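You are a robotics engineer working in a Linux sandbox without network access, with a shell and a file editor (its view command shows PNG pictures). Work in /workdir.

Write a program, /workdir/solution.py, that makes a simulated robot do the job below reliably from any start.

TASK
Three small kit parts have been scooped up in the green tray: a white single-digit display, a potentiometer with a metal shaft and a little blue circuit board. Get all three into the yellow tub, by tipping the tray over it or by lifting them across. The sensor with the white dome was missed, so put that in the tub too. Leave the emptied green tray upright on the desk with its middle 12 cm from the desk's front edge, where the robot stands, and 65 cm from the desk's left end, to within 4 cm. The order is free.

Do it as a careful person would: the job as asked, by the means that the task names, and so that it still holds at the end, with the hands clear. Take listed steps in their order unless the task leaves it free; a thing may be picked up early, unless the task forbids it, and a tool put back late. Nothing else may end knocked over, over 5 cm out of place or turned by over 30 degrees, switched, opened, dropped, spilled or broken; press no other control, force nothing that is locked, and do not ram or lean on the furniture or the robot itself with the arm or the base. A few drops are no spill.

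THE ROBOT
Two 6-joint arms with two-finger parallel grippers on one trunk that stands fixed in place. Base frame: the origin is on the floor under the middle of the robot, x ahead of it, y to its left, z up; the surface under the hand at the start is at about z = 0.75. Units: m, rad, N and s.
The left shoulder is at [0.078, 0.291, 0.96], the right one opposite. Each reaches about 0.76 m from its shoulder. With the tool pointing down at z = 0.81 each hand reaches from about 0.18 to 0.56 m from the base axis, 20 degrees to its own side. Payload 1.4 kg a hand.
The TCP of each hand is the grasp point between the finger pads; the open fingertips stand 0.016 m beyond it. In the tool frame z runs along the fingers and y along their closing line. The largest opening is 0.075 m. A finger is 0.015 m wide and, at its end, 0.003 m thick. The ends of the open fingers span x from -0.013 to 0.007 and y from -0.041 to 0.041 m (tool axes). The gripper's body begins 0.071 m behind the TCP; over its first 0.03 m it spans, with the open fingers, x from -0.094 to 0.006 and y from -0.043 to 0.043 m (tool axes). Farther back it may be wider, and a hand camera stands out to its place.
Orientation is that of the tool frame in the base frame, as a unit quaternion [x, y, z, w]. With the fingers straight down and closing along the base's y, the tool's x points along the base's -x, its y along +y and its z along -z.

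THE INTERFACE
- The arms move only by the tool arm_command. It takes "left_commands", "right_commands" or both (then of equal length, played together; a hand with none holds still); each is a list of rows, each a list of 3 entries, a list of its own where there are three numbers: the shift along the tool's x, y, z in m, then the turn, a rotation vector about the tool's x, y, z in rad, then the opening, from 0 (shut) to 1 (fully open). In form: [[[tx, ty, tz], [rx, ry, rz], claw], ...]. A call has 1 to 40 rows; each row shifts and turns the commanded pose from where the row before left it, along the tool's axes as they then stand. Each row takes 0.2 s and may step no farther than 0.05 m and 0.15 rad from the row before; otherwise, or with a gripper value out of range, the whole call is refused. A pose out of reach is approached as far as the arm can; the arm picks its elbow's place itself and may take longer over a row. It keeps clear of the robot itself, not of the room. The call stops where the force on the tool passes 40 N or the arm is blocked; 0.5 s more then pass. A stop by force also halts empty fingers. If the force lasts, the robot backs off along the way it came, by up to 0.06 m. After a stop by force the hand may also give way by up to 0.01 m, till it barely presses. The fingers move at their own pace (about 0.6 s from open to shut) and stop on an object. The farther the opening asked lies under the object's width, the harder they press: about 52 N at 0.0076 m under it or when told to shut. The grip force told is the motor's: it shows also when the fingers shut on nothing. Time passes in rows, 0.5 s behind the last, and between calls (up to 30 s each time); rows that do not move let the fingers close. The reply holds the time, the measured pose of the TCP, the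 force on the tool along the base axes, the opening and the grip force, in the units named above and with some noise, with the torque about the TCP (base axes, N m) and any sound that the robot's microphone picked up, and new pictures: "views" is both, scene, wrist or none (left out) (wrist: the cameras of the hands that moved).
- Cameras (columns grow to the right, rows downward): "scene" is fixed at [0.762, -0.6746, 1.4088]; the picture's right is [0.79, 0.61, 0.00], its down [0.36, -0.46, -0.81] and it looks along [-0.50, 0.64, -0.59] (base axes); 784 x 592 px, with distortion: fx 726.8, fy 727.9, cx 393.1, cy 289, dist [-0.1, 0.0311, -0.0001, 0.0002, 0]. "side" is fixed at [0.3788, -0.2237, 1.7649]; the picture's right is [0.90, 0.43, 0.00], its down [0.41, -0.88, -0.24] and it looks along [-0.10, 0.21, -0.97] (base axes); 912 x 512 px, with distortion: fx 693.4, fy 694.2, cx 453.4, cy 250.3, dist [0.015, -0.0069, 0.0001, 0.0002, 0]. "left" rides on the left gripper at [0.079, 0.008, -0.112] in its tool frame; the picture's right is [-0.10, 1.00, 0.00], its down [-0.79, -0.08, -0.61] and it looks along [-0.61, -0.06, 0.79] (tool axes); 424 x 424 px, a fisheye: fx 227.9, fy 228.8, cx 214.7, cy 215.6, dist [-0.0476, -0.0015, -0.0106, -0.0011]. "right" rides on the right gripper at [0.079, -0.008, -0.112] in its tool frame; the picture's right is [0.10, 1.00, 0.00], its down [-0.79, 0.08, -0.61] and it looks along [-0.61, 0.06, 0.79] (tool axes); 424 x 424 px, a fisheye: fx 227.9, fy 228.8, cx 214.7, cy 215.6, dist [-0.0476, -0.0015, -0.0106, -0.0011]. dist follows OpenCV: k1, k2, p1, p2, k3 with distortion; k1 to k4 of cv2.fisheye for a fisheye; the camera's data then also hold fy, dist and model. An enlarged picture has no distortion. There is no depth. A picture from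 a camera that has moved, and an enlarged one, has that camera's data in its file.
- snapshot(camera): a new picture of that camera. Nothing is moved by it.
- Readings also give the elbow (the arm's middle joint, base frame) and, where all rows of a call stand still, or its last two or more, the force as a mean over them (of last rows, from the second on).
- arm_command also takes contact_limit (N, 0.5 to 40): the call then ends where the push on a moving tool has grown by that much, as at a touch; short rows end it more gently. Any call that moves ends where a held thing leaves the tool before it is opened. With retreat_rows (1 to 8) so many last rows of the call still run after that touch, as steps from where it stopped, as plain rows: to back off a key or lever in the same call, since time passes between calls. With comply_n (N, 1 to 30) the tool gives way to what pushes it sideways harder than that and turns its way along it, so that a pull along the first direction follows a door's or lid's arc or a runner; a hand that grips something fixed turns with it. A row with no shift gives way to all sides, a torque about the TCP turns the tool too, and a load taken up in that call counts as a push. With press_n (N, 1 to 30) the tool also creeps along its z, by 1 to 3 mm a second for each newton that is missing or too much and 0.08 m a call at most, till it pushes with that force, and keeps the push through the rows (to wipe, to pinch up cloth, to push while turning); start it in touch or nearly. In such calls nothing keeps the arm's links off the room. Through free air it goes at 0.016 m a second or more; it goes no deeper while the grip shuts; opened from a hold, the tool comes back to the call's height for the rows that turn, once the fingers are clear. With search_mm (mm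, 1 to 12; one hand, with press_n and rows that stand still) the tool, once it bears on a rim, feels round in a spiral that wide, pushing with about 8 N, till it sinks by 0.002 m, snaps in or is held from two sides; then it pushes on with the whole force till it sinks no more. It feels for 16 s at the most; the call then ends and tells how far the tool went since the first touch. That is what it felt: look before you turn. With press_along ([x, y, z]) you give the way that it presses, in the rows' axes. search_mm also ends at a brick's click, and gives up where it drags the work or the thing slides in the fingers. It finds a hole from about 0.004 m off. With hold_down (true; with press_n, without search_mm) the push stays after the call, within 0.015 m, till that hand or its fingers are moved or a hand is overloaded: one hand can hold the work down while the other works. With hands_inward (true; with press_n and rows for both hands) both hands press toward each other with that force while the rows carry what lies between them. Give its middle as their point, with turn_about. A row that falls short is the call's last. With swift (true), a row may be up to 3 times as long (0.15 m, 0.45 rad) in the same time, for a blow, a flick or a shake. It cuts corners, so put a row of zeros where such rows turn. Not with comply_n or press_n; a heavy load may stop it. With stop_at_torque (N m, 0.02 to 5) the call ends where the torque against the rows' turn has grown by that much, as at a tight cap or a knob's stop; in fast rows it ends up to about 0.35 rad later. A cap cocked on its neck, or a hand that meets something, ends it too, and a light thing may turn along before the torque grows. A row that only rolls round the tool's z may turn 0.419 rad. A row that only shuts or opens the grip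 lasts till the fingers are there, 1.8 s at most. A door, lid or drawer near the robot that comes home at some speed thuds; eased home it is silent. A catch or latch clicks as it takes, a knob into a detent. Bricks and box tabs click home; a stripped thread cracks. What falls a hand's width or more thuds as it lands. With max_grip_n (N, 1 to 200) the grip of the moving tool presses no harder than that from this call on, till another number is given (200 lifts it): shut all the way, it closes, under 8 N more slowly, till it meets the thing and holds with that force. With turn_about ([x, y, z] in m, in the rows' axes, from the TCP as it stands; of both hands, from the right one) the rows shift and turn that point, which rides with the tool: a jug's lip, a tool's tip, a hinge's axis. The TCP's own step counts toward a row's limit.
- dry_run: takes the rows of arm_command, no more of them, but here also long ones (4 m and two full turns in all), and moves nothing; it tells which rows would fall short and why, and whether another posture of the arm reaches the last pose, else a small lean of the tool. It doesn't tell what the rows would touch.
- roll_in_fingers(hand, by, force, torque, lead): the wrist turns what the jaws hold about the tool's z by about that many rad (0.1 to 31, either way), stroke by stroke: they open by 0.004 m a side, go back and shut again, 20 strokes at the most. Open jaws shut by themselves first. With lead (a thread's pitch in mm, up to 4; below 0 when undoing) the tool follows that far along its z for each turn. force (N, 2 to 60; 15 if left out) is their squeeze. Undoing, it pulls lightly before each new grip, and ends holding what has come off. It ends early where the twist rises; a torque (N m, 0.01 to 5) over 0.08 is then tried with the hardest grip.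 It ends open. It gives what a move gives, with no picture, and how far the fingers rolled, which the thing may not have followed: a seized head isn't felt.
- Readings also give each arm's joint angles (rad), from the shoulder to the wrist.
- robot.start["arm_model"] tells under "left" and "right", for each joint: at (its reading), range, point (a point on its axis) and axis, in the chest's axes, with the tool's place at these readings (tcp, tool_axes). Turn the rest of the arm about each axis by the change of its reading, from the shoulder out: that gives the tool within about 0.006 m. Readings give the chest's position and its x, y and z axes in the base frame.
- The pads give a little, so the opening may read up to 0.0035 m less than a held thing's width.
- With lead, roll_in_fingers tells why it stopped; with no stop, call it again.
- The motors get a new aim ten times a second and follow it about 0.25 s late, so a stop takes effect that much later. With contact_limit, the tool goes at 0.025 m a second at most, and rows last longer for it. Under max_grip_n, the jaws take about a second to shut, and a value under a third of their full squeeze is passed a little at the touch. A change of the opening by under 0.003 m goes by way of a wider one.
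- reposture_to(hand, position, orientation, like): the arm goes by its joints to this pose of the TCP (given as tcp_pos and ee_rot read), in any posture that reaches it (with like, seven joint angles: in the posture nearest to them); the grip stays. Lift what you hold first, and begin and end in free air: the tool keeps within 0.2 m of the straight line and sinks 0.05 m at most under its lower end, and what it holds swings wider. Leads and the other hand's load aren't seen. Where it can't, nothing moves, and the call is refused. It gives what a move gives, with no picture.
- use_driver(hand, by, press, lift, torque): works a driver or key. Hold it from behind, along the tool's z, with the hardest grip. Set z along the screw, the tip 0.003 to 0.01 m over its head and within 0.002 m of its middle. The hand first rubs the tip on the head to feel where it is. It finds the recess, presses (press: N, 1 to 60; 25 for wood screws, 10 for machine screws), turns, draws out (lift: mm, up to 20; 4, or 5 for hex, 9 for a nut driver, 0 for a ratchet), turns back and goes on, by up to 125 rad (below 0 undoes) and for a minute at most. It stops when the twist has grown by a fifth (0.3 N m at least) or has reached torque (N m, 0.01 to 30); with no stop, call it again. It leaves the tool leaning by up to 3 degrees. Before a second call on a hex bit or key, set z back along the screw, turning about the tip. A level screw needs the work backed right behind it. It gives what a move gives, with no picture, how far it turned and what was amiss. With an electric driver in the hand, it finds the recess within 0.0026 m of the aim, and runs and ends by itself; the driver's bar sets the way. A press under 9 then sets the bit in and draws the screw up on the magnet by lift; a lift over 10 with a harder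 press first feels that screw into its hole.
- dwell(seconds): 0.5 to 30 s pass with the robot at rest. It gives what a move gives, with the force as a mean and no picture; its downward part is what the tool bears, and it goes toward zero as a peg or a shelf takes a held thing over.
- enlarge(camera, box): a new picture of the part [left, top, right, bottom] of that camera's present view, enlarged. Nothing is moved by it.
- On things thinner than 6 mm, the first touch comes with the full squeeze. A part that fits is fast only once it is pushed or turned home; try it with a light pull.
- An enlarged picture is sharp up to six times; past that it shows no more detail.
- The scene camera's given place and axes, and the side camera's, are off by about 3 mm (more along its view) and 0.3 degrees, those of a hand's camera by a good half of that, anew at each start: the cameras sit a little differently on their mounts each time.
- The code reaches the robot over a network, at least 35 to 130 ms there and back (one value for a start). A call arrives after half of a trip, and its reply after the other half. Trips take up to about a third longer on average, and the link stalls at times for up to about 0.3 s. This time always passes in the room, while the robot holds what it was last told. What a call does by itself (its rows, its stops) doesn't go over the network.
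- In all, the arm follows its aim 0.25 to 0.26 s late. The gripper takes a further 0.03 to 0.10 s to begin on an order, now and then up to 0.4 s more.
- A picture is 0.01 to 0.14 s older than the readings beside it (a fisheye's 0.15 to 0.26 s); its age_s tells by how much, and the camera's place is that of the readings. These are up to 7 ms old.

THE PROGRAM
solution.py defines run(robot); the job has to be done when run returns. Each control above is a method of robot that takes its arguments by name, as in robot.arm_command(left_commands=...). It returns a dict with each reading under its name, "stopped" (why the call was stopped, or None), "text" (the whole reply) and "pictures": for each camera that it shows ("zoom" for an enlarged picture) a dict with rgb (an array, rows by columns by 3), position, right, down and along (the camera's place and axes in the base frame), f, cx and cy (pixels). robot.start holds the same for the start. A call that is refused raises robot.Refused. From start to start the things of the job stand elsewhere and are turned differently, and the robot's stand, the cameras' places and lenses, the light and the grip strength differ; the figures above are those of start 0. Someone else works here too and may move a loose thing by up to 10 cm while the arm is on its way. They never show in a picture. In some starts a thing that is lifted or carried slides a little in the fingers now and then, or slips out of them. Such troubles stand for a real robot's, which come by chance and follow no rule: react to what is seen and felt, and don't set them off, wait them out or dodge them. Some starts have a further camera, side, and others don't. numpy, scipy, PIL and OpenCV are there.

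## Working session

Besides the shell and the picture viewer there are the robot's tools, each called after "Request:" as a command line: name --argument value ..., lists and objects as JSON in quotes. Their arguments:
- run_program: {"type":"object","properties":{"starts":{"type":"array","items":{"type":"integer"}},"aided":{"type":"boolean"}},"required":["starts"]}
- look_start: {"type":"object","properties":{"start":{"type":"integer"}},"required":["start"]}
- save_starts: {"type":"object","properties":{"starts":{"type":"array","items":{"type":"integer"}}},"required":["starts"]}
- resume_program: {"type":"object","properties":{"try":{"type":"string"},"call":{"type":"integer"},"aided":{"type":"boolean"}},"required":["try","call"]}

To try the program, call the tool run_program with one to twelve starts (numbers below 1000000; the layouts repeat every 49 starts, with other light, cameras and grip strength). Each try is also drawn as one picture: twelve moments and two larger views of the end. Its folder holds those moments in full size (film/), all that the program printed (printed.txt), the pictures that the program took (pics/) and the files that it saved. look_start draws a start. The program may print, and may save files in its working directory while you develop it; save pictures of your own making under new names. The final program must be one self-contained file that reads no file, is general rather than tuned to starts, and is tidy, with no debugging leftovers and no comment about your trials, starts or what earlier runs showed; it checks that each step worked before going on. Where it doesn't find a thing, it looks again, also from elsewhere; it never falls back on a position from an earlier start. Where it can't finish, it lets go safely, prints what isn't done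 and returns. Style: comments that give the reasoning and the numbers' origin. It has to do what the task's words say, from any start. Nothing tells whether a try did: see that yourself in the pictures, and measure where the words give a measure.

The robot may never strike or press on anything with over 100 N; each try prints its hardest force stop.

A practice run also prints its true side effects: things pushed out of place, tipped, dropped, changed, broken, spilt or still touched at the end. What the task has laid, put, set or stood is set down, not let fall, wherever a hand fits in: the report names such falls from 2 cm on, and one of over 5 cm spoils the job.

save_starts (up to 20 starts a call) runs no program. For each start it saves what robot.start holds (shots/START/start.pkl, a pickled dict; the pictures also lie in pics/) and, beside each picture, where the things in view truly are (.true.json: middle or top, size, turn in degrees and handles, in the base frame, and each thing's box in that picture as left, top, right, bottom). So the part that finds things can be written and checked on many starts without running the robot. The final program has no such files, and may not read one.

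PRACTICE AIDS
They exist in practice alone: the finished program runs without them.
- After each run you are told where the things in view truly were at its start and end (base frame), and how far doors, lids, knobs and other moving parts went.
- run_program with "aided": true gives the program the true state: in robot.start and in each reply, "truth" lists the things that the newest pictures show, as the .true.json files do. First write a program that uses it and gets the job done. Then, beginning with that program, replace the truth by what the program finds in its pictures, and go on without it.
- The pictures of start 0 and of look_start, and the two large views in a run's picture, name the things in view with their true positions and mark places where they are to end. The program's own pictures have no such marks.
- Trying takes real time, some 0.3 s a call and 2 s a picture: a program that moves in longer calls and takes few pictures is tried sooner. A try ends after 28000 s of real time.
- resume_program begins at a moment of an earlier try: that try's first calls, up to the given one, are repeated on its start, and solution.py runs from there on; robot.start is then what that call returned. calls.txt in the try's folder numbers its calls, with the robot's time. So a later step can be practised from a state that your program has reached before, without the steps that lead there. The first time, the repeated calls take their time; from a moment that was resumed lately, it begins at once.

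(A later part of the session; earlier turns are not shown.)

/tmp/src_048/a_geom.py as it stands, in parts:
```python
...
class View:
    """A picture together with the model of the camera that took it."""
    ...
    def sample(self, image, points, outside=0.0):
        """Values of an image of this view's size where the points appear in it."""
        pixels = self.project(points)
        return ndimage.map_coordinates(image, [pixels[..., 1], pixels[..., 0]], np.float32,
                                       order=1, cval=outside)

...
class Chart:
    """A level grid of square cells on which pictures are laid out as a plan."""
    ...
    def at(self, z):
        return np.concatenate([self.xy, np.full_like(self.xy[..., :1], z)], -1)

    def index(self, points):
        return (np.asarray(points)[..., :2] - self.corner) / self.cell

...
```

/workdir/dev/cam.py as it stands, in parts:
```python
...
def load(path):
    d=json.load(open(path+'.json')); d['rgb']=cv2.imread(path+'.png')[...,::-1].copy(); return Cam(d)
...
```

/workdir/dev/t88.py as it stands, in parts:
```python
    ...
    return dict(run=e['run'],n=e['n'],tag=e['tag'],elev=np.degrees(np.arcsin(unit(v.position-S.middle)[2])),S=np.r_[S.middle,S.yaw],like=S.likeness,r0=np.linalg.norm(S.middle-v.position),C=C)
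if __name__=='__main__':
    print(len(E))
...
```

View /tmp/a.png

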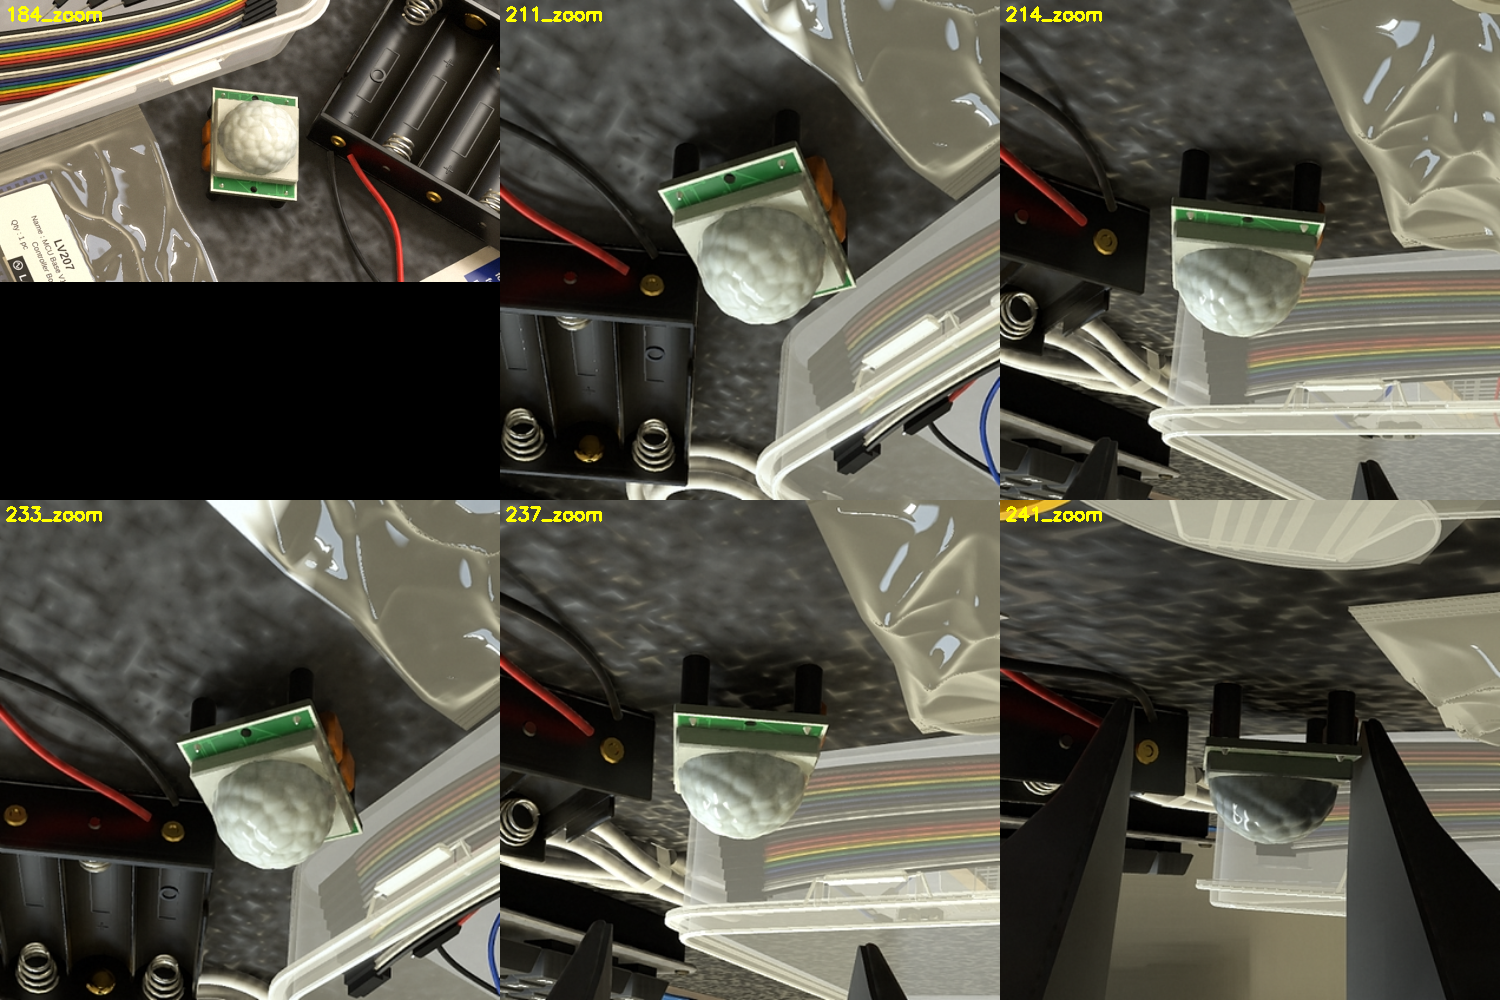

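View /tmp/b.png

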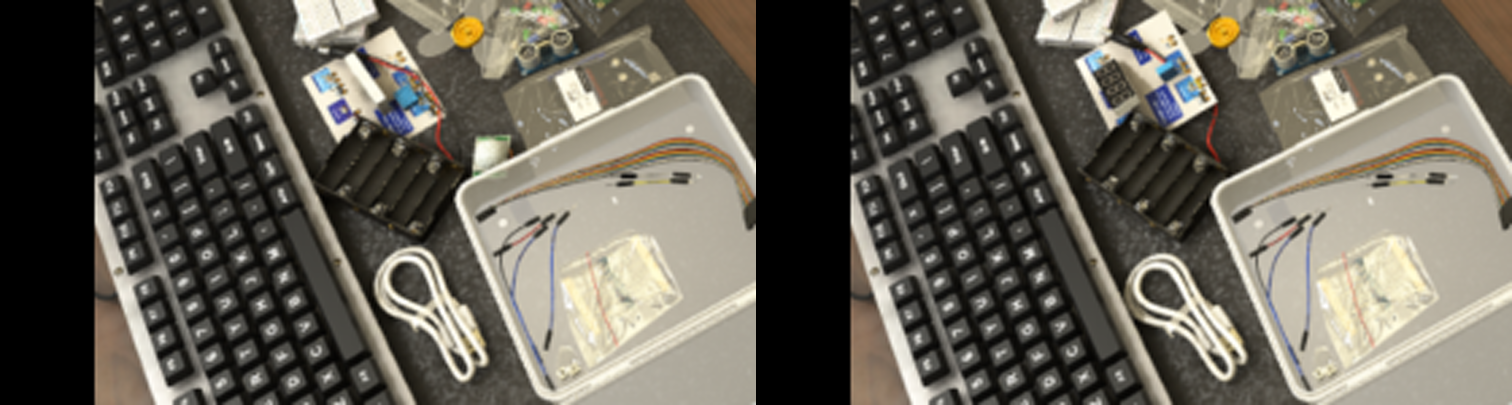

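```bash
cd /workdir && cat src/b_arm.py
```

```text
from a_geom import *


# ---------------------------------------------------------------- arms

# A finger's outline, measured from pictures of it: along the tool's z, where its slanted
# edge lies in x and how thick it is. Its straight edge runs along x = 0.006.
STATIONS = [-0.060, -0.050, -0.035, 0.0, 0.0145]
SLANTED_EDGE = [-0.095, -0.090, -0.055, -0.018, -0.006]
THICKNESS = [0.025, 0.021, 0.017, 0.006, 0.003]


class Trouble(Exception):
    """A step did not work; the job looks again and tries anew."""


class Chain:
    """One arm's kinematics in closed form, from the model that the robot gives.

    The joints are a swivel, three parallel ones (shoulder, elbow, wrist pitch), the
    wrist's yaw and the tool's roll; the third of the seven readings never changes.
    """

    JOINTS = [0, 1, 3, 4, 5, 6]
    # Near a straight elbow the arm cannot be steered finely, and the force reckoned from
    # the motors is unsound and can stop it in free air. This much bend costs 7 mm of reach.
    LEAST_BEND = 0.33

    def __init__(self, model, chest):
        self.at = np.array(model['at'])[self.JOINTS]
        self.low, self.high = np.array(model['range'])[self.JOINTS].T
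        self.points = np.array(model['point'])[self.JOINTS] + chest
        self.axes = np.array(model['axis'])[self.JOINTS]
        self.axes /= np.linalg.norm(self.axes, axis=1, keepdims=True)
        self.tcp = np.array(model['tcp']) + chest
        self.tool = Rotation.from_matrix(np.transpose(model['tool_axes'])).as_matrix()
        self.base, self.shoulder, elbow, pitch, yaw, roll = self.points
        along = self.tool[:, 2]
        wrist = roll + along * dot(yaw - roll, along)
        self.wrist_to_tcp = (self.tcp - wrist) @ self.tool
        self.upper, self.fore, self.neck = np.linalg.norm(
            [elbow - self.shoulder, pitch - elbow, wrist - pitch], axis=1)
        self.zero = self._angles(self.tcp, self.tool)
        side = np.cross(UP, heading(self.zero[0]))
        natural = [UP, side, side, side, np.cross(wrist - pitch, side), along]
        self.signs = np.sign(dot(self.axes, np.array(natural)))
        self.low[2] = self.at[2] - self.zero[2] + self.LEAST_BEND

    def _angles(self, place, axes, least_bend=0.0):
        wrist = place - axes @ self.wrist_to_tcp - self.base
        swivel = np.arctan2(wrist[..., 1], wrist[..., 0])
        outward, along = heading(swivel), axes[..., 2]
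        side = np.cross(UP, outward)
        pitch = np.arctan2(dot(along, outward), along[..., 2]) % (2 * np.pi)
        neck = outward * np.sin(pitch)[..., None] + UP * np.cos(pitch)[..., None]
        joint, shoulder = wrist - self.neck * neck, self.shoulder - self.base
        out = dot(joint, outward) - np.hypot(*shoulder[:2])
        up = joint[..., 2] - shoulder[2]
        squares, product = self.upper ** 2 + self.fore ** 2, 2 * self.upper * self.fore
        out = np.minimum(out, np.sqrt(abs(squares + product * np.cos(least_bend) - up ** 2)))
        bend = np.arccos(np.clip((out ** 2 + up ** 2 - squares) / product, -1, 1))
        lean = np.arctan2(out, up) - np.arctan2(self.fore * np.sin(bend),
                                                self.upper + self.fore * np.cos(bend))
        across = np.cross(side, neck)
        yaw = np.arcsin(np.clip(dot(along, side), -1, 1))
        roll = np.arctan2(dot(np.cross(across, axes[..., 0]), along), dot(across, axes[..., 0]))
        return np.stack([swivel, lean, bend, pitch - lean - bend, yaw, roll], -1)

    def inverse(self, place, axes, error):
        """Readings for tool poses, if the joints truly stand `error` beyond them. A pose
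        that is too far away keeps its height and is drawn in toward the shoulder."""
        angles = self._angles(place, axes, self.LEAST_BEND + 0.02 + error[2])
        middle = (self.low + self.high) / 2
        return middle + wrap(self.at + self.signs * (angles - self.zero) - error - middle)

    def bend(self, joints):
        return np.maximum(joints[..., 2] - self.at[2] + self.zero[2], 0.1)

    def forward(self, joints):
        place, axes = self.tcp, self.tool
        for index in reversed(range(6)):
            turn = rot(np.multiply.outer(joints[..., index] - self.at[index], self.axes[index]))
            place = self.points[index] + dot(turn, (place - self.points[index])[..., None, :])
            axes = turn @ axes
        return place, axes


class Arm:
    """Moves one hand in true coordinates, in spite of friction and of wrong readings."""

    FULL_OPENING = 0.075
    # Friction holds each joint this far (rad) behind its aim, as aims and readings show.
    # The shoulder's grows with its load: by so much for each metre that the arm spans.
    FRICTION, FRICTION_BY_SPAN = np.array([0.003, 0.003, 0.006, 0.005, 0.005, 0.005]), 0.021
    # The readings err by an offset in each joint and a shift of the whole arm. These are
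    # the likely sizes, which make up the 2 to 6 degrees that a hand is said to be off.
    LIKELY_ERROR = np.r_[np.radians([1.2, 1.2, 1.2, 3.5, 3.5, 4.0]), 0.010, 0.010, 0.010]
    # A fingertip's outline as its camera sees it: tool axes, y from the face of the pad.
    TIP_OUTLINE = np.array([(-19.1, 0, -1.4), (-5.6, 0, 14.2), (5.7, 0, 14.1),
                            (5.9, 2.4, 14.6), (4.6, 6.4, -1.4)]) / 1000

    def __init__(self, robot, side):
        self.robot, self.side = robot, side
        self.outward = 1 if side == 'left' else -1
        self.reading = robot.start
        self.chain = Chain(robot.start['arm_model'][side], robot.start['chest position'])
        self.error, self.sightings = np.zeros(9), []
        self.aim = self.joints
        self.sense = np.zeros(6)
        self.opening = self.width
        self.eye = View(robot.start['pictures'][side])
        place, axes = self.read_pose
        self.eye.move(axes.T, -place, place)
        self.eye_error = np.zeros(3)

    @property
    def read_pose(self):
        return (np.array(self.reading[f'{self.side}_tcp_pos']),
                Rotation.from_quat(self.reading[f'{self.side}_ee_rot']).as_matrix())

    @property
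    def joints(self):
        return np.array(self.reading[f'{self.side}_joint angles'])[Chain.JOINTS]

    @property
    def width(self):
        return self.reading[f'{self.side}_width']

    @property
    def pose(self):
        """Where the tool truly is, as far as the error has been learnt."""
        place, axes = self.read_pose
        turn, shift = self._correction(self.joints, self.error)
        return place + shift, turn @ axes

    def bearing(self, point):
        return np.arctan2(point[1] - self.chain.base[1], point[0] - self.chain.base[0])

    def span(self, point):
        return np.linalg.norm((point - self.chain.base)[:2])

    def _correction(self, joints, error):
        (read_place, place), (read_axes, axes) = self.chain.forward(
            np.array([joints, joints + error[:6]]))
        return axes @ read_axes.T, place + error[6:] - read_place

    def learn(self, turn, shift, doubt):
        """Take in that the tool truly lies turned and shifted by this much from `pose`."""
        known_turn, known_shift = self._correction(self.joints, self.error)
        self.sightings.append((self.joints, turn @ known_turn, known_shift + shift, doubt))

        def misfit(error):
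            parts = [error / self.LIKELY_ERROR]
            for joints, seen_turn, seen_shift, sigma in self.sightings:
                model_turn, model_shift = self._correction(joints, error)
                parts.append(np.r_[rotvec(model_turn @ seen_turn.T),
                                   model_shift - seen_shift] / sigma)
            return np.concatenate(parts)

        self.error = least_squares(misfit, self.error, x_scale=self.LIKELY_ERROR, max_nfev=4).x

    def solve(self, place, axes):
        """Joint readings for true poses, as near as the joints' ranges allow."""
        joints = self.chain.inverse(place - self.error[6:], axes, self.error[:6])
        return np.clip(joints, self.chain.low, self.chain.high)

    def spare(self, place, axes):
        """How far (rad) all joints are from their limits at true poses."""
        joints = self.solve(place, axes)
        return np.minimum(joints - self.chain.low, self.chain.high - joints).min(-1)

    def reaches(self, place, axes):
        """Whether poses leave the joints enough to spare for leading and settling them."""
        return self.spare(place, axes) > 0.09

    def poses(self, joints):
        place, axes = self.chain.forward(joints + self.error[:6])
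        return place + self.error[6:], axes

    def _send(self, aims, **options):
        """Command these joint angles, one row each."""
        aims = np.clip(aims, self.chain.low - 0.05 * (np.arange(6) == 2), self.chain.high)
        for first in range(0, len(aims), 40):
            places, axes = self.chain.forward(np.vstack([self.aim, aims[first:first + 40]]))
            rows = [[((places[k + 1] - places[k]) @ axes[k]).tolist(),
                     rotvec(axes[k].T @ axes[k + 1]).tolist(),
                     min(self.opening / self.FULL_OPENING, 1.0)] for k in range(len(places) - 1)]
            self.reading = self.robot.arm_command(**{f'{self.side}_commands': rows}, **options)
            self.aim = aims[first + len(rows) - 1]
            if self.reading['stopped']:
                # After a stop the robot aims at the pose that it reads.
                self.aim, self.sense = self.joints, np.zeros(6)
                raise Trouble(f"the {self.side} arm was stopped: {self.reading['stopped']}")

    def follow(self, path, speed=0.18):
        """Go along a path of joint angles, gently at both ends, leading each joint by
        its friction. `speed` is the top speed in m/s; 1 rad of turning counts as 0.3 m."""
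        places, axes = self.chain.forward(path)
        turns = np.linalg.norm(rotvec(np.swapaxes(axes[:-1], 1, 2) @ axes[1:]), axis=1)
        # Almost straight, the elbow turns fast for little way, which reads as a large force.
        elbow = 0.04 * abs(np.diff(np.log(self.chain.bend(path))))
        steps = np.max([np.linalg.norm(np.diff(places, axis=0), axis=1), 0.3 * turns, elbow], 0)
        covered = np.r_[0, np.cumsum(steps + 1e-9)]
        marks = [0.0]
        while marks[-1] < covered[-1]:
            to_end = min(marks[-1], covered[-1] - marks[-1])
            marks.append(marks[-1] + min(0.2 * speed, 0.003 + 0.6 * to_end))
        targets = np.stack([np.interp(marks, covered, column) for column in path.T], -1)
        aims = [self.aim]
        for change, target in zip(np.diff(targets, axis=0), targets[1:]):
            self.sense = np.clip(self.sense + change / 0.002, -1, 1)
            aims += self._steps(aims[-1], target + self.sense * self._friction(target))
        self._send(aims[1:])

    def _friction(self, joints):
        span = self.span(self.chain.forward(joints)[0])
        return self.FRICTION + self.FRICTION_BY_SPAN * span * (np.arange(6) == 1)

    def anchor(self):
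        """Rows are relative, so the record of the aim drifts. In free air the readings
        tell where it must be."""
        self.aim = self.joints + self.sense * self._friction(self.joints)

    def _steps(self, first, last):
        """Rows from one aim to the next, within a row's limits of 0.05 m and 0.15 rad."""
        places, axes = self.chain.forward(np.array([first, last]))
        size = max(np.linalg.norm(places[1] - places[0]) / 0.045,
                   np.linalg.norm(rotvec(axes[0].T @ axes[1])) / 0.135)
        return list(np.linspace(first, last, int(size) + 2)[1:])

    def way(self, first, last):
        """Joint angles from one posture to another. The tool goes evenly in height, span
        and bearing, which keeps it off its own shoulder; where some of that is out of
        reach, the joints go evenly instead."""
        places, axes = self.poses(np.array([first, last]))
        swing = UP * (self.bearing(places[1]) - self.bearing(places[0]))
        near, far = places[0] - self.chain.base, (places[1] - self.chain.base) @ rot(swing)
        turn = rotvec(axes[0].T @ rot(-swing) @ axes[1])
        length = max(np.linalg.norm(places[1] - places[0]), 0.3 * abs(last - first).max())
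        shares = np.linspace(0, 1, int(length / 0.006) + 3)[:, None]
        swings = rot(shares * swing)
        between = (self.chain.base + dot(swings, (near + shares * (far - near))[:, None]),
                   swings @ axes[0] @ rot(shares * turn))
        path = self.solve(*between)
        if self.spare(*between)[1:-1].all() and abs(np.diff(path, axis=0)).max() < 0.25:
            return path
        return first + shares * (last - first)

    def glide(self, place, axes, speed=0.06):
        self.follow(self.way(self.joints, self.solve(place, axes)), speed)

    def rise(self, height):
        """Go straight up. After a touch the aim may lie far under its record, so this goes
        on until the readings confirm the height."""
        place, axes = self.pose
        for _ in range(4):
            if self.pose[0][2] > height - 0.01:
                break
            self.glide(np.r_[place[:2], height], axes)
            self.anchor()

    def _missing(self, place, axes):
        """The turns of the joints that would bring the tool to a pose. A wrong angle counts
        by what it does over the hand's length, 0.2 m."""
        places, turned = self.poses(self.joints + 1e-4 * np.eye(7, 6, -1))
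        rates = np.c_[places[1:] - places[0], 0.2 * rotvec(turned[1:] @ turned[0].T)] / 1e-4
        at, now = self.pose
        off = np.r_[place - at, 0.2 * rotvec(axes @ now.T)]
        # Near a straight elbow the joints would have to turn far for the last millimetre,
        # so what gains under 4 cm a radian is left undone.
        reluctance = np.full(6, 0.04)
        for _ in range(2):
            missing = np.linalg.solve(rates @ rates.T + np.diag(reluctance ** 2), rates @ off)
            # Turning back, the shoulder would jump across its wide band of friction, so
            # the other joints make up for it.
            if missing[1] * self.sense[1] < 0:
                reluctance[1] = 10.0
        return missing / max(1, abs(missing).max() / 0.03)

    def settle(self, place, axes, within=0.0015, tries=3):
        """Work off what friction has left; tells how far off the tool still is."""
        for _ in range(tries):
            if np.linalg.norm(self.pose[0] - place) < within:
                break
            missing = self._missing(place, axes)
            # A joint that must turn back first has to cross its band of friction.
            turning = (abs(missing) > 0.0015) & (missing * self.sense <= 0)
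            sense = np.where(turning, 0.7 * np.sign(missing), self.sense)
            step = 0.8 * missing + (sense - self.sense) * self._friction(self.joints)
            self.sense = sense
            self._send([self.aim + step / 2, self.aim + step])
        return np.linalg.norm(self.pose[0] - place)

    def fingers(self, opening, **options):
        """Open or shut; five rows of 0.2 s cover the jaws' delay and their travel."""
        self.opening = opening
        # A thing that shifts between the closing jaws stops the call, but not the jaws.
        for _ in range(3):
            with suppress(Trouble):
                self._send([self.aim] * 5, **options)
                break
        return self.width

    def camera(self, place, axes):
        """The hand camera's model for a pose of the tool."""
        view = copy(self.eye)
        view.move(axes, place, np.zeros(3))
        return view

    def look(self, point=None, radius=None):
        """A picture from the hand: the whole view, or enlarged round a point."""
        # A picture is up to 0.26 s old, so the arm first rests for longer than that.
        self.reading = self.robot.dwell(seconds=0.5)
        box = None if point is None else self.camera(*self.pose).box_around(point, radius)
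        view = take_picture(self.robot, self.side, box)
        turn, shift = self._correction(self.joints, self.error)
        view.move(turn, shift + self.pose[1] @ self.eye_error, self.read_pose[0])
        view.hand = self._shadow(view)
        return view

    def _shadow(self, view):
        """The pixels in which the hand itself shows, with 2 mm to spare."""
        place, axes = self.pose
        rays = view.rays(np.moveaxis(np.indices(view.size[::-1] // 2)[::-1], 0, -1) * 2) @ axes
        eye = (view.position - place) @ axes
        hand = rays[..., 2] < 0.05
        for z in np.linspace(-0.1, 0.016, 40):
            x, y, _ = np.moveaxis(eye + rays * (z - eye[2]) / np.maximum(rays[..., 2:], 0.05), -1, 0)
            if z < STATIONS[0]:
                hand |= (x < 0.016) & (abs(y) < 0.055)
            else:
                hand |= ((x < 0.008) & (x > np.interp(z, STATIONS, SLANTED_EDGE) - 0.002)
                         & (abs(y) > self.width / 2 - 0.002)
                         & (abs(y) < self.width / 2 + np.interp(z, STATIONS, THICKNESS) + 0.002))
        return cv2.resize(np.float32(hand), view.size)

    def check_eye(self):
        """The camera sits up to 5 mm off its given place on the hand. Where the open
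        fingertips show in its picture tells by how much."""
        place, axes = self.pose
        view = self.look(place + 0.012 * axes[:, 2], 0.048)
        view.move(axes.T, -place, place)
        light = ndimage.gaussian_filter(np.log(view.rgb.mean(-1) + 8), 0.5)
        shares = np.linspace(0.04, 0.96, 12)[:, None, None]
        edges = np.diff(self.TIP_OUTLINE, axis=0)
        points = (self.TIP_OUTLINE[:-1] + shares * edges + [0, self.width / 2, 0]).reshape(-1, 3)
        points, edges = (np.vstack([one, one * [1, -1, 1]])
                         for one in (points, np.tile(edges, (len(shares), 1))))
        normals = np.cross(edges, points - view.position)
        normals /= np.linalg.norm(normals, axis=1, keepdims=True)
        # Along the line of sight a shift shows less, so the steps are longer that way.
        sight = points.mean(0) - view.position
        sight /= np.linalg.norm(sight)
        directions = np.array([np.cross([0, 1, 0], sight), [0, 1, 0], 2 * sight])
        shift = np.zeros(3)
        for step, count in ((0.0008, 7), (0.0002, 4)):
            steps = step * np.arange(-count, count + 1)
            shifts = shift + np.stack(grid(steps, steps, steps[2:-2]), -1) @ directions
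            inside, outside = (view.sample(light, points - shifts[:, None] + side * normals)
                               for side in (-0.0005, 0.0005))
            contrast = np.tanh(2 * abs(inside - outside)).mean(1)
            shift = shifts[contrast.argmax()]
        if contrast.max() > 0.45:
            self.eye_error = self.eye_error + shift
            self.eye.position = view.position + shift
        return contrast.max() > 0.45
```

```bash
cd /workdir && cat src/d_plan.py; cat dev/spy.py; cat dev/data.py
```

```text
from b_arm import *
from c_desk import *
from c_sensor import *


# ---------------------------------------------------------------- keeping clear

PAD = np.array([-0.002, 0.0, 0.009])


def hand_shape(side):
    """Points on a shut hand in tool axes, each with the share of the half opening by which
    it moves along y and the room that it should have."""
    points = []
    for z in np.r_[0.0145:-0.026:-0.004, -0.030:-0.061:-0.0075]:
        edge, thickness = np.interp(z, STATIONS, SLANTED_EDGE), np.interp(z, STATIONS, THICKNESS)
        for x in np.linspace(edge, 0.006, int((0.006 - edge) / 0.009) + 2):
            points += [(x, finger * y, z, finger) for finger in (1, -1) for y in (0, thickness)]
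    # Nothing else may stand between the fingers either.
    points += [(x, 0, 0.0145, share) for x in (-0.005, 0.005) for share in np.linspace(-0.75, 0.75, 7)]
    x, y, z = grid(np.linspace(-0.094, 0.006, 8), np.linspace(-0.043, 0.043, 6), [-0.065, -0.1])
    points += list(zip(x, y, z, 0 * x))
    # The camera is a cube of 20 mm on a rod, 8 mm to the hand's own side.
    points += [(x, 0, -0.117, 0) for x in np.arange(0.02, 0.08, 0.01)]
    cube = np.stack(grid(*[[-0.01, 0.0, 0.01]] * 3), -1) @ rot([0, np.radians(37.6), 0])
    points += [(*point, 0) for point in cube + [0.085, 0.008 * side, -0.121]]
    points = np.array(points)
    # A wrong angle counts for more the farther a point is from the fingertips.
    room = np.interp(np.linalg.norm(points[:, :3] - PAD, axis=1), [0.0, 0.06], [0.004, 0.007])
    return points[:, :3], points[:, 3], room


HANDS = {'left': hand_shape(1), 'right': hand_shape(-1)}


def tips_below(axes, opening):
    """How far the lowest corner of the fingertips lies under the TCP."""
    up = axes[..., 2, :]
    return (0.006 * abs(up[..., 0]) + (opening / 2 + 0.003) * abs(up[..., 1])
            - 0.0145 * up[..., 2])


def crowding(arm, obstacles, places, axes, openings, load=None):
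    """For each pose, how much room (m) the hand and its load lack."""
    shape, shares, room = HANDS[arm.side]
    shape = np.tile(shape, (len(places), 1, 1))
    shape[..., 1] += np.multiply.outer(np.broadcast_to(openings, len(places)) / 2, shares)
    if load is not None:
        shape = np.concatenate([shape, np.tile(load, (len(places), 1, 1))], 1)
        room = np.r_[room, np.full(len(load), 0.006)]
    points, as_read = (at[:, None] + shape @ np.swapaxes(turned, 1, 2) for at, turned in (
        (places, axes), arm.chain.forward(arm.solve(places, axes))))
    # Going by its own readings, the robot will not bring a hand within 10 to 14 mm of itself.
    gap = np.minimum(robot_distance(as_read) - 0.008, points[..., 2] - DESK + 0.002)
    low = points[..., 2] < DESK + TUB.height + 0.015
    for obstacle in obstacles:
        gap[low] = np.minimum(gap[low], obstacle.distance(points[low]))
    lack = np.maximum(room - gap, 0)
    # The sum tells a wall that cuts through the hand from one that only grazes it.
    return lack.max(1) + 0.03 * lack.sum(1)


def cheapest(costs, usable, extra):
    """The usable candidate with the least sum of its cost and a dearer `extra` cost,
    as (index, sum). Candidates that cannot win any more are not worked out."""
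    order = np.flatnonzero(usable)[np.argsort(costs[usable])]
    best, least = None, np.inf
    for first in range(0, min(len(order), 6000), 150):
        batch = order[first:first + 150]
        if costs[batch[0]] >= least:
            break
        totals = costs[batch] + extra(batch)
        if totals.min() < least:
            best, least = batch[totals.argmin()], totals.min()
    return best, least


def travel(arm, obstacles, place, axes, load=None, speed=0.18, lifts=(0, 0.03, 0.06, 0.1, 0.16)):
    """Go to a pose by the lowest way that has room."""
    start = arm.poses(arm.joints)
    best, least = None, np.inf
    for lift in lifts:
        height = min(start[0][2], place[2]) + lift
        stops = [arm.joints]
        stops += [arm.solve(np.r_[at[:2], height], turned)
                  for at, turned in (start, (place, axes)) if at[2] < height]
        stops.append(arm.solve(place, axes))
        path = np.vstack([arm.way(first, last) for first, last in zip(stops, stops[1:])])
        lack = crowding(arm, obstacles, *arm.poses(path), max(arm.width, arm.opening), load)
        excess = lack.max() - max(lack[0], lack[-1])
        if excess < least:
            best, least = path, excess
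        if excess < 0.0005:
            break
    if least > 0.012:
        raise Trouble(f'the {arm.side} hand has no clear way')
    arm.follow(best, speed)
    arm.anchor()
    if np.linalg.norm(arm.pose[0] - arm.poses(best[-1])[0]) > 0.03:
        raise Trouble(f'the {arm.side} hand did not get where it was sent')


# ---------------------------------------------------------------- choosing poses

# Costs have no unit: 1 is a slight drawback, such as a millimetre of missing room.
Plan = namedtuple('Plan', 'cost place axes opening')
NO_PLAN = Plan(np.inf, None, None, None)
# The fingers run in to a grasp over the first length, and wait the second above its start.
RUN_IN, HOVER = 0.018, 0.028
# A load is lifted this far: 2 cm clear of the tub, the highest thing near.
CARRY = TUB.height + 0.02


def shunned(axes, shun):
    """The cost of trying again along closing lines that have failed."""
    return sum(3 * (abs(axes[..., 1] @ failed) > np.cos(np.radians(12))) for failed in shun)


def plan_look(arm, obstacles, point, distance):
    """A pose from which the camera looks steeply down on a point, past the fingers."""
    yaw, tilt, aside, ahead = grid(degrees(-90, 90, 10), degrees(-21, 72, 3),
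                                   [0.04, 0.02, 0.0, -0.02], distance + np.array([0, 0.03, 0.07]))
    axes = tool_axes(arm.bearing(point) + yaw, tilt)
    target = np.stack([aside, 0 * aside, ahead], -1)
    places = point - dot(axes, target[:, None])
    sight = dot(axes, (target - arm.eye.position)[:, None])
    slant = np.arccos(-sight[:, 2] / np.linalg.norm(sight, axis=1))
    around = point + 0.04 * heading(degrees(0, 345, 15))
    hidden = 1 - past_beam((point - sight)[:, None], around).mean(1)
    costs = (10 * abs(slant - 0.2) + 8 * abs(yaw) + abs(tilt) + 50 * (0.04 - aside)
             + 20 * (ahead - distance) + 50 * hidden)
    usable = arm.reaches(places, axes) & (places[:, 2] > DESK + 0.075)
    best, cost = cheapest(costs, usable, lambda k: 1000 * crowding(
        arm, obstacles, places[k] - 0.015 * UP, axes[k], arm.FULL_OPENING))
    return NO_PLAN if best is None else Plan(cost, places[best], axes[best], arm.FULL_OPENING)


def plan_lookout(arm, front, points):
    """A high pose over the desk's front edge from which the camera sees two points."""
    bearing, span, height, turn, tilt = grid(degrees(-30, 80, 10), np.linspace(0.2, 0.55, 8),
                                             np.linspace(1.05, 1.2, 4), degrees(-45, 45, 15),
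                                             degrees(-20, 20, 10))
    axes = tool_axes(front.inward + turn, tilt)
    places = arm.chain.base * [1, 1, 0] + span[:, None] * heading(bearing) + height[:, None] * UP
    sights = (points - places[:, None]) @ axes - arm.eye.position
    ahead, aside, down = np.moveaxis(sights * [-1, 1, 1], -1, 0)
    behind_fingers = (ahead > 0.45 * down) & (abs(aside) < 0.4 * down)
    near_border = np.maximum(np.arccos(unit(sights) @ arm.eye.axes[2]) - 0.8, 0)
    # High up and as far from one point as from the other, a wrong place matters least.
    costs = (10 * abs(np.diff(np.log(dot(sights, sights)))[:, 0]) - 10 * height + abs(tilt) + abs(turn)
             + 10 * abs((places - front.point) @ heading(front.inward) - 0.15)
             + (5 * behind_fingers + 30 * near_border).sum(1))
    best = np.where(arm.spare(places, axes) > 0.2, costs, np.inf).argmin()
    # Shut, the fingers hide the least.
    return Plan(costs[best], places[best], axes[best], 0.004)


def best_plan(arm, obstacles, propose, axes, steps, load=None):
    """The cheapest plan that `propose` makes of a row of numbers. Each third of the grid
    with these `axes` gives its best row, which is then improved by about the given steps."""
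    def lack(plans, k=slice(None)):
        return 1000 * crowding(arm, obstacles, plans.place[k], plans.axes[k], plans.opening[k], load)

    def score(rows):
        plans = propose(*rows.T)
        return -plans.cost - lack(plans)

    starts = []
    for rows in np.array_split(np.stack(grid(*axes), -1), 3):
        plans = propose(*rows.T)
        index, cost = cheapest(plans.cost, np.isfinite(plans.cost), partial(lack, plans))
        if index is not None:
            starts.append((cost, rows[index]))
    best = NO_PLAN
    for cost, row in sorted(starts, key=lambda start: start[0]):
        # Climbing seldom takes more than two thirds off a cost.
        if cost < 3 * best.cost - 3:
            row, value = climb(score, row, np.diag(steps), rounds=8, count=200)
            if -value < best.cost:
                best = Plan(-value, *(field[0] for field in propose(*row[:, None])[1:]))
    return best


def plan_grasp(arm, obstacles, thing, shun=(), like=None):
    """A pinch across a small thing: if possible not along a closing line in `shun`, and
    with the tool's axes much `like` the given ones."""
    middle = thing.core
    narrowest = np.ptp(thing.cloud @ heading(degrees(0, 178, 2)).T, axis=0).min()

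    def propose(yaw, tilt, roll, ahead, play, clear):
        # The play on either side and the tips' height cover the errors of sight and of aim.
        play, clear = np.clip(play, thing.PLAY, 0.007), np.clip(clear, 0.0, 0.002)
        axes = tool_axes(arm.bearing(middle) + yaw, tilt, roll)
        closing = axes[..., 1]
        low, high = (edge((thing.cloud - middle) @ closing.T, 0) for edge in (np.min, np.max))
        openings = np.minimum(high - low + 2 * play, arm.FULL_OPENING)
        forward = unit(np.cross(closing, UP))
        upward = np.cross(forward, closing)
        places = middle + closing * (low + high)[:, None] / 2 + forward * ahead[:, None] - axes @ PAD
        sunk = thing.floor + clear + tips_below(axes, openings) - places[:, 2]
        places += upward * (sunk / upward[:, 2])[:, None]
        slope = np.degrees(abs(np.arcsin(closing[:, 2])))
        askew = np.degrees(abs(wrap(np.arctan2(closing[:, 1], closing[:, 0]) - thing.yaw, np.pi / 2)))
        # Pads that do not reach some way past the thing's middle squeeze it away; under their
        # straight edge it is drawn nearer instead, so that edge needs 3 mm less.
        x, _, z = np.einsum('ni,nij->jn', middle - places, axes)
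        cover = np.min([STATIONS[-1] - z, 0.009 - x, 0.75 * (x - np.interp(z, STATIONS, SLANTED_EDGE))], 0)
        # Pads hold best on flat sides and with a level closing line; the less they reach past
        # a thing, the less they can meet; at 15 degrees of lean their wedge stands upright.
        costs = (250 * (high - low - narrowest) + 0.12 * askew + 0.2 * slope
                 + 1e6 * np.maximum(0.0055 - cover, 0) ** 2 + 1000 * (0.009 - play - clear)
                 + 150 * abs(ahead + 0.008) + 3 * abs(tilt - np.radians(15)) + 0.7 * abs(yaw)
                 + shunned(axes, shun))
        if like is not None:
            costs += 15 * np.linalg.norm(axes - like, axis=(1, 2))
        # The farthest things can only be had with the elbow at its limit.
        spare = arm.spare(places, axes)
        costs += np.where(spare > 0.025, 8 * np.maximum(0.25 - spare, 0), np.inf)
        return Plan(costs, places, axes, openings)

    return best_plan(arm, obstacles, propose,
                     (degrees(-105, 105, 7.5), degrees(0, 63, 3), degrees(-40, 40, 10),
                      [-0.007, -0.002, 0.003], [0.006], [0.002]), [0.06, 0.04, 0.06, 0.002, 0.001, 0.001])


def plan_release(arm, obstacles, tub, load, opening, taken=(), shun=()):
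    """A pose that holds the load (points in tool axes) just over the tub's floor, away
    from the spots that are `taken` and, if possible, from the closing lines in `shun`."""
    # Where things lie already, the load stays a little higher, so as not to press on them.
    least_gap = 0.012 if taken else 0.007

    def propose(yaw, tilt, lean, along, across, gap):
        gap, facing = np.clip(gap, least_gap, 0.03), arm.bearing(tub.middle) + yaw
        axes = rot(lean[:, None] * heading(facing)) @ tool_axes(facing, tilt)
        spots = tub.middle + heading(facing) * along[:, None] + heading(facing + np.pi / 2) * across[:, None]
        places = spots - axes @ load.mean(0)
        below = np.maximum(-(axes[:, 2] @ load.T).min(1), tips_below(axes, opening))
        places[:, 2] = DESK + WALL + gap + below
        # From 2 cm on, a thing is dropped rather than set down.
        costs = (3 * abs(tilt - np.radians(15)) + 0.7 * abs(yaw) + 5 * abs(lean) + 200 * (gap - least_gap)
                 + 800 * np.maximum(gap - 0.016, 0) + shunned(axes, shun))
        for spot in taken or [tub.middle]:
            costs += 100 * np.maximum(0.025 - np.linalg.norm(spots - spot, axis=1), 0)
        usable = arm.reaches(places, axes) & arm.reaches(places + CARRY * UP, axes)
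        # The fingers are made wider than they are, to keep them well off the walls.
        return Plan(np.where(usable, costs, np.inf), places, axes, np.full(len(yaw), opening + 0.004))

    plan = best_plan(arm, [*obstacles, Hollow(tub)], propose,
                     (degrees(-105, 105, 10), degrees(-10, 50, 10), degrees(-15, 15, 15),
                      [-0.016, -0.008, 0.0, 0.01], [-0.008, 0.0, 0.008], [0.014]),
                     [0.1, 0.08, 0.08, 0.004, 0.004, 0.003], load)
    return plan._replace(opening=opening)


def plan_nearer(arm, obstacles, grasp, middle):
    """The nearest pose, as high and as steep as a grasp, that stands the thing with this
    middle on bare wood, well within reach and with 4 cm of room round it."""
    def propose(span, swing, twist):
        turns = rot((swing + twist)[:, None] * UP)
        spots = arm.chain.base * [1, 1, 0] + span[:, None] * heading(arm.bearing(middle) + swing) + middle[2] * UP
        places, axes = spots + turns @ (grasp.place - middle), turns @ grasp.axes
        costs = 20 * np.linalg.norm(spots - middle, axis=1) + 10 * abs(swing) + abs(twist)
        usable = (0.35 < span) & (span < 0.6) & arm.reaches(places, axes) & arm.reaches(places + HOVER * UP, axes)
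        return Plan(np.where(usable, costs, np.inf), places, axes, np.full(len(span), grasp.opening))

    room = np.vstack([middle + radius * heading(degrees(0, 345, 15)) for radius in (0.012, 0.023, 0.034)])
    return best_plan(arm, obstacles, propose, (np.linspace(0.36, 0.58, 12), degrees(-40, 40, 4), degrees(-30, 30, 15)),
                     [0.01, 0.03, 0.1], (room - 0.005 * UP - grasp.place) @ grasp.axes)


def plan_shift(arm, obstacles, contents, tray, goal):
    """Where to pinch a wall of the tray and where to set it down, as two plans."""
    opening = 0.020
    wall, slide, flip, tilt, turn, goal_x, goal_y = grid(
        np.arange(4), [-0.025, 0.0, 0.025], [0, np.pi], degrees(0, 54, 3), degrees(-30, 30, 15),
        [-0.012, 0.0, 0.012], [-0.012, 0.0, 0.012])
    normal = tray.yaw + wall * np.pi / 2
    yaw = normal + np.pi / 2 + flip
    grips = (heading(normal) * (tray.half[wall % 2] - WALL / 2)[:, None]
             + heading(normal + np.pi / 2) * slide[:, None])
    axes, end_axes = tool_axes(yaw, tilt), tool_axes(yaw + turn, tilt)
    places = tray.middle + grips - axes @ PAD
    # The tips go 15 mm down the 22 mm of the wall's inside.
    places[:, 2] = tray.middle[2] - 0.015 + tips_below(axes, opening)
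    goals = np.stack([goal[0] + goal_x, goal[1] + goal_y, 0 * turn + tray.middle[2]], -1)
    ends = goals + dot(rot(turn[:, None] * UP), (places - tray.middle)[:, None])
    costs = (3 * abs(tilt - np.radians(15)) + 4 * abs(turn) + 60 * abs(slide) + (wall % 2 == 0)
             + 300 * np.hypot(goal_x, goal_y) + 0.7 * abs(wrap(yaw - arm.bearing(tray.middle))))
    usable = np.all([arm.reaches(at + lift * UP, turned) for lift in (0, RUN_IN + HOVER)
                     for at, turned in ((places, axes), (ends, end_axes))], 0)
    rim = tray.rim()[0] - tray.middle

    def lack(k):
        outline = goals[k, None] + rim @ np.swapaxes(rot(turn[k, None] * UP), 1, 2) - 0.015 * UP
        gap = np.min([obstacle.distance(outline).min(1) for obstacle in obstacles], 0)
        return (1000 * crowding(arm, obstacles + contents, places[k], axes[k], opening)
                + 1000 * crowding(arm, obstacles, ends[k], end_axes[k], opening)
                + 300 * np.maximum(0.02 - gap, 0))

    best, cost = cheapest(costs, usable, lack)
    if best is None:
        return NO_PLAN, NO_PLAN
    return (Plan(cost, places[best], axes[best], opening),
            Plan(cost, ends[best], end_axes[best], opening))
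"""Development harness: records truth, pictures and moves; not part of the final program."""
import sys; sys.path.insert(0,'/workdir/src'); sys.path.insert(0,'/workdir/dev')
import pickle,time,traceback,warnings,numpy as np,cv2
warnings.simplefilter('ignore'); np.set_printoptions(suppress=True,linewidth=200,precision=4)
OUT=open('notes.txt','w'); LOG=[]; CALLS=[]
KEY=('parts tray','spent cell tub','motion sensor','single-digit display','potentiometer','motor driver board')
class Spy:
    def __init__(s,robot,side=True):
        s.robot=robot; s.start=dict(robot.start); s.T={}; s.t=0; s.n=0; s.Refused=robot.Refused; s.upd(robot.start)
        if not side: s.start['pictures']={k:v for k,v in s.start['pictures'].items() if k!='side'}
    def upd(s,r):
        s.t=r.get('time',s.t)
        for t in r.get('truth',[]):
            n=t['name']; c=np.array(t.get('centre',t.get('top')))
            if n in KEY and n in s.T and np.linalg.norm((c-s.T[n]['c'])[:2])>.003: s.note('   MOVED',n,s.T[n]['c'],'->',c,t.get('yaw'),t.get('tilt'))
            s.T[n]=dict(t,c=c)
    def note(s,*a): print('%5.1f #%d'%(s.t,s.n),*a,file=OUT,flush=True)
    def __getattr__(s,name):
        f=getattr(s.robot,name)
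        def call(**kw):
            r=f(**kw); s.n+=1; s.upd(r); CALLS.append((s.n,name,kw,{k:v for k,v in r.items() if k not in('pictures','truth')}))
            if name=='arm_command':
                ex=[l for l in r['text'].split('\n') if not l.startswith(('left_','right_','chest','time','left joints','right joints'))]
                ex+=[l for l in r['text'].split('\n') if 'out of reach' in l and l not in ex]
                ex=[l for l in ex if 'stops so far' not in l]
                if ex or r['stopped']: s.note('   TEXT',r['stopped'],ex)
                for side in('left','right'):
                    if side+'_commands' in kw and np.linalg.norm(r[side+'_contact_force'])>18: s.note('   FORCE',r[side+'_contact_force'],r[side+'_tcp_pos'])
            return r
        return call
def keep(spy,tag,v,**kw):
    d={k:np.copy(x) if isinstance(x,np.ndarray) else x for k,x in v.__dict__.items() if k not in('rgb','colours','hand')}
    LOG.append(dict(tag=tag,n=spy.n,png=cv2.imencode('.png',v.rgb)[1],view=d,hand=cv2.imencode('.png',np.uint8(v.hand>.1))[1],T={k:spy.T[k] for k in KEY+('desk',) if k in spy.T},**kw))
def dump(): pickle.dump(LOG,open('log.pkl','wb')); pickle.dump(CALLS,open('calls.pkl','wb'))
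def trace(spy,obj,name,before=None,after=None):
    f=getattr(obj,name)
    def g(*a,**k):
        if before: before(*a,**k)
        r=f(*a,**k)
        if after: after(r,*a,**k)
        return r
    setattr(obj,name,g)
import sys,json,pickle,glob; sys.path.insert(0,'/workdir/src'); sys.path.insert(0,'/workdir/dev')
import numpy as np,cv2
from mont import mont
np.set_printoptions(suppress=True,linewidth=200,precision=4)
def start(s): return pickle.load(open(f'/workdir/shots/{s}/start.pkl','rb'))
def truth(s):
    T={}
    for f in glob.glob(f'/workdir/shots/{s}/pics/*.true.json'):
        d=json.load(open(f))
        for t in (d if isinstance(d,list) else d.get('things',d.get('truth'))): T.setdefault(t['name'],dict(t,c=np.array(t.get('centre',t.get('top')))))
    return T
def deskf(T):
    d=T['desk']; a=np.radians(d['yaw']+90); R=np.array([[np.cos(a),-np.sin(a),0],[np.sin(a),np.cos(a),0],[0,0,1]])
    return lambda x,y,z=.75: np.stack(np.broadcast_arrays(np.asarray(x)-.65,np.asarray(y)+.2,z),-1)@R.T+[d['c'][0],d['c'][1],0]
def logs(pattern,tag=''):
    from a_geom import View
    for f in sorted(glob.glob(f'/workdir/runs/{pattern}/log.pkl')):
        for e in pickle.load(open(f,'rb')):
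            if e['tag'].startswith(tag):
                v=View.__new__(View); v.__dict__.update(e['view']); v.rgb=cv2.imdecode(e['png'],1); v.hand=cv2.imdecode(e['hand'],0).astype(np.float32) if 'hand' in e else np.zeros(v.rgb.shape[:2],np.float32); e['v']=v; e['run']=f.split('/')[-2]; yield e
```

```bash
cd /workdir && cat > dev/t94.py <<'E'
from data import *
from d_plan import *
def pic(run,n):
    j=json.load(open(f'/workdir/runs/{run}/pics/{n}.json')); j['rgb']=cv2.imread(f'/workdir/runs/{run}/pics/{n}.png')[...,::-1].copy(); return View(j)
if __name__=='__main__':
    run='049_start2019'; ch=Chart((.6,-.07),.14,.0004); out=[]
    z=pic(run,'241_zoom'); 
    for n in('205_side','226_side','262_side'):
        v=pic(run,n); im=np.stack([v.sample(np.float32(v.rgb[...,k]),ch.at(.757)) for k in(2,1,0)],-1).astype(np.uint8).copy()
        i=ch.index(z.position); cv2.circle(im,(int(i[1]),int(i[0])),25,(0,255,255),1)
        out.append(im[::-1,::-1])
    cv2.imwrite('/tmp/a.png',np.hstack(out))
E
cd dev && python t94.py
```

```text
(no output)
```

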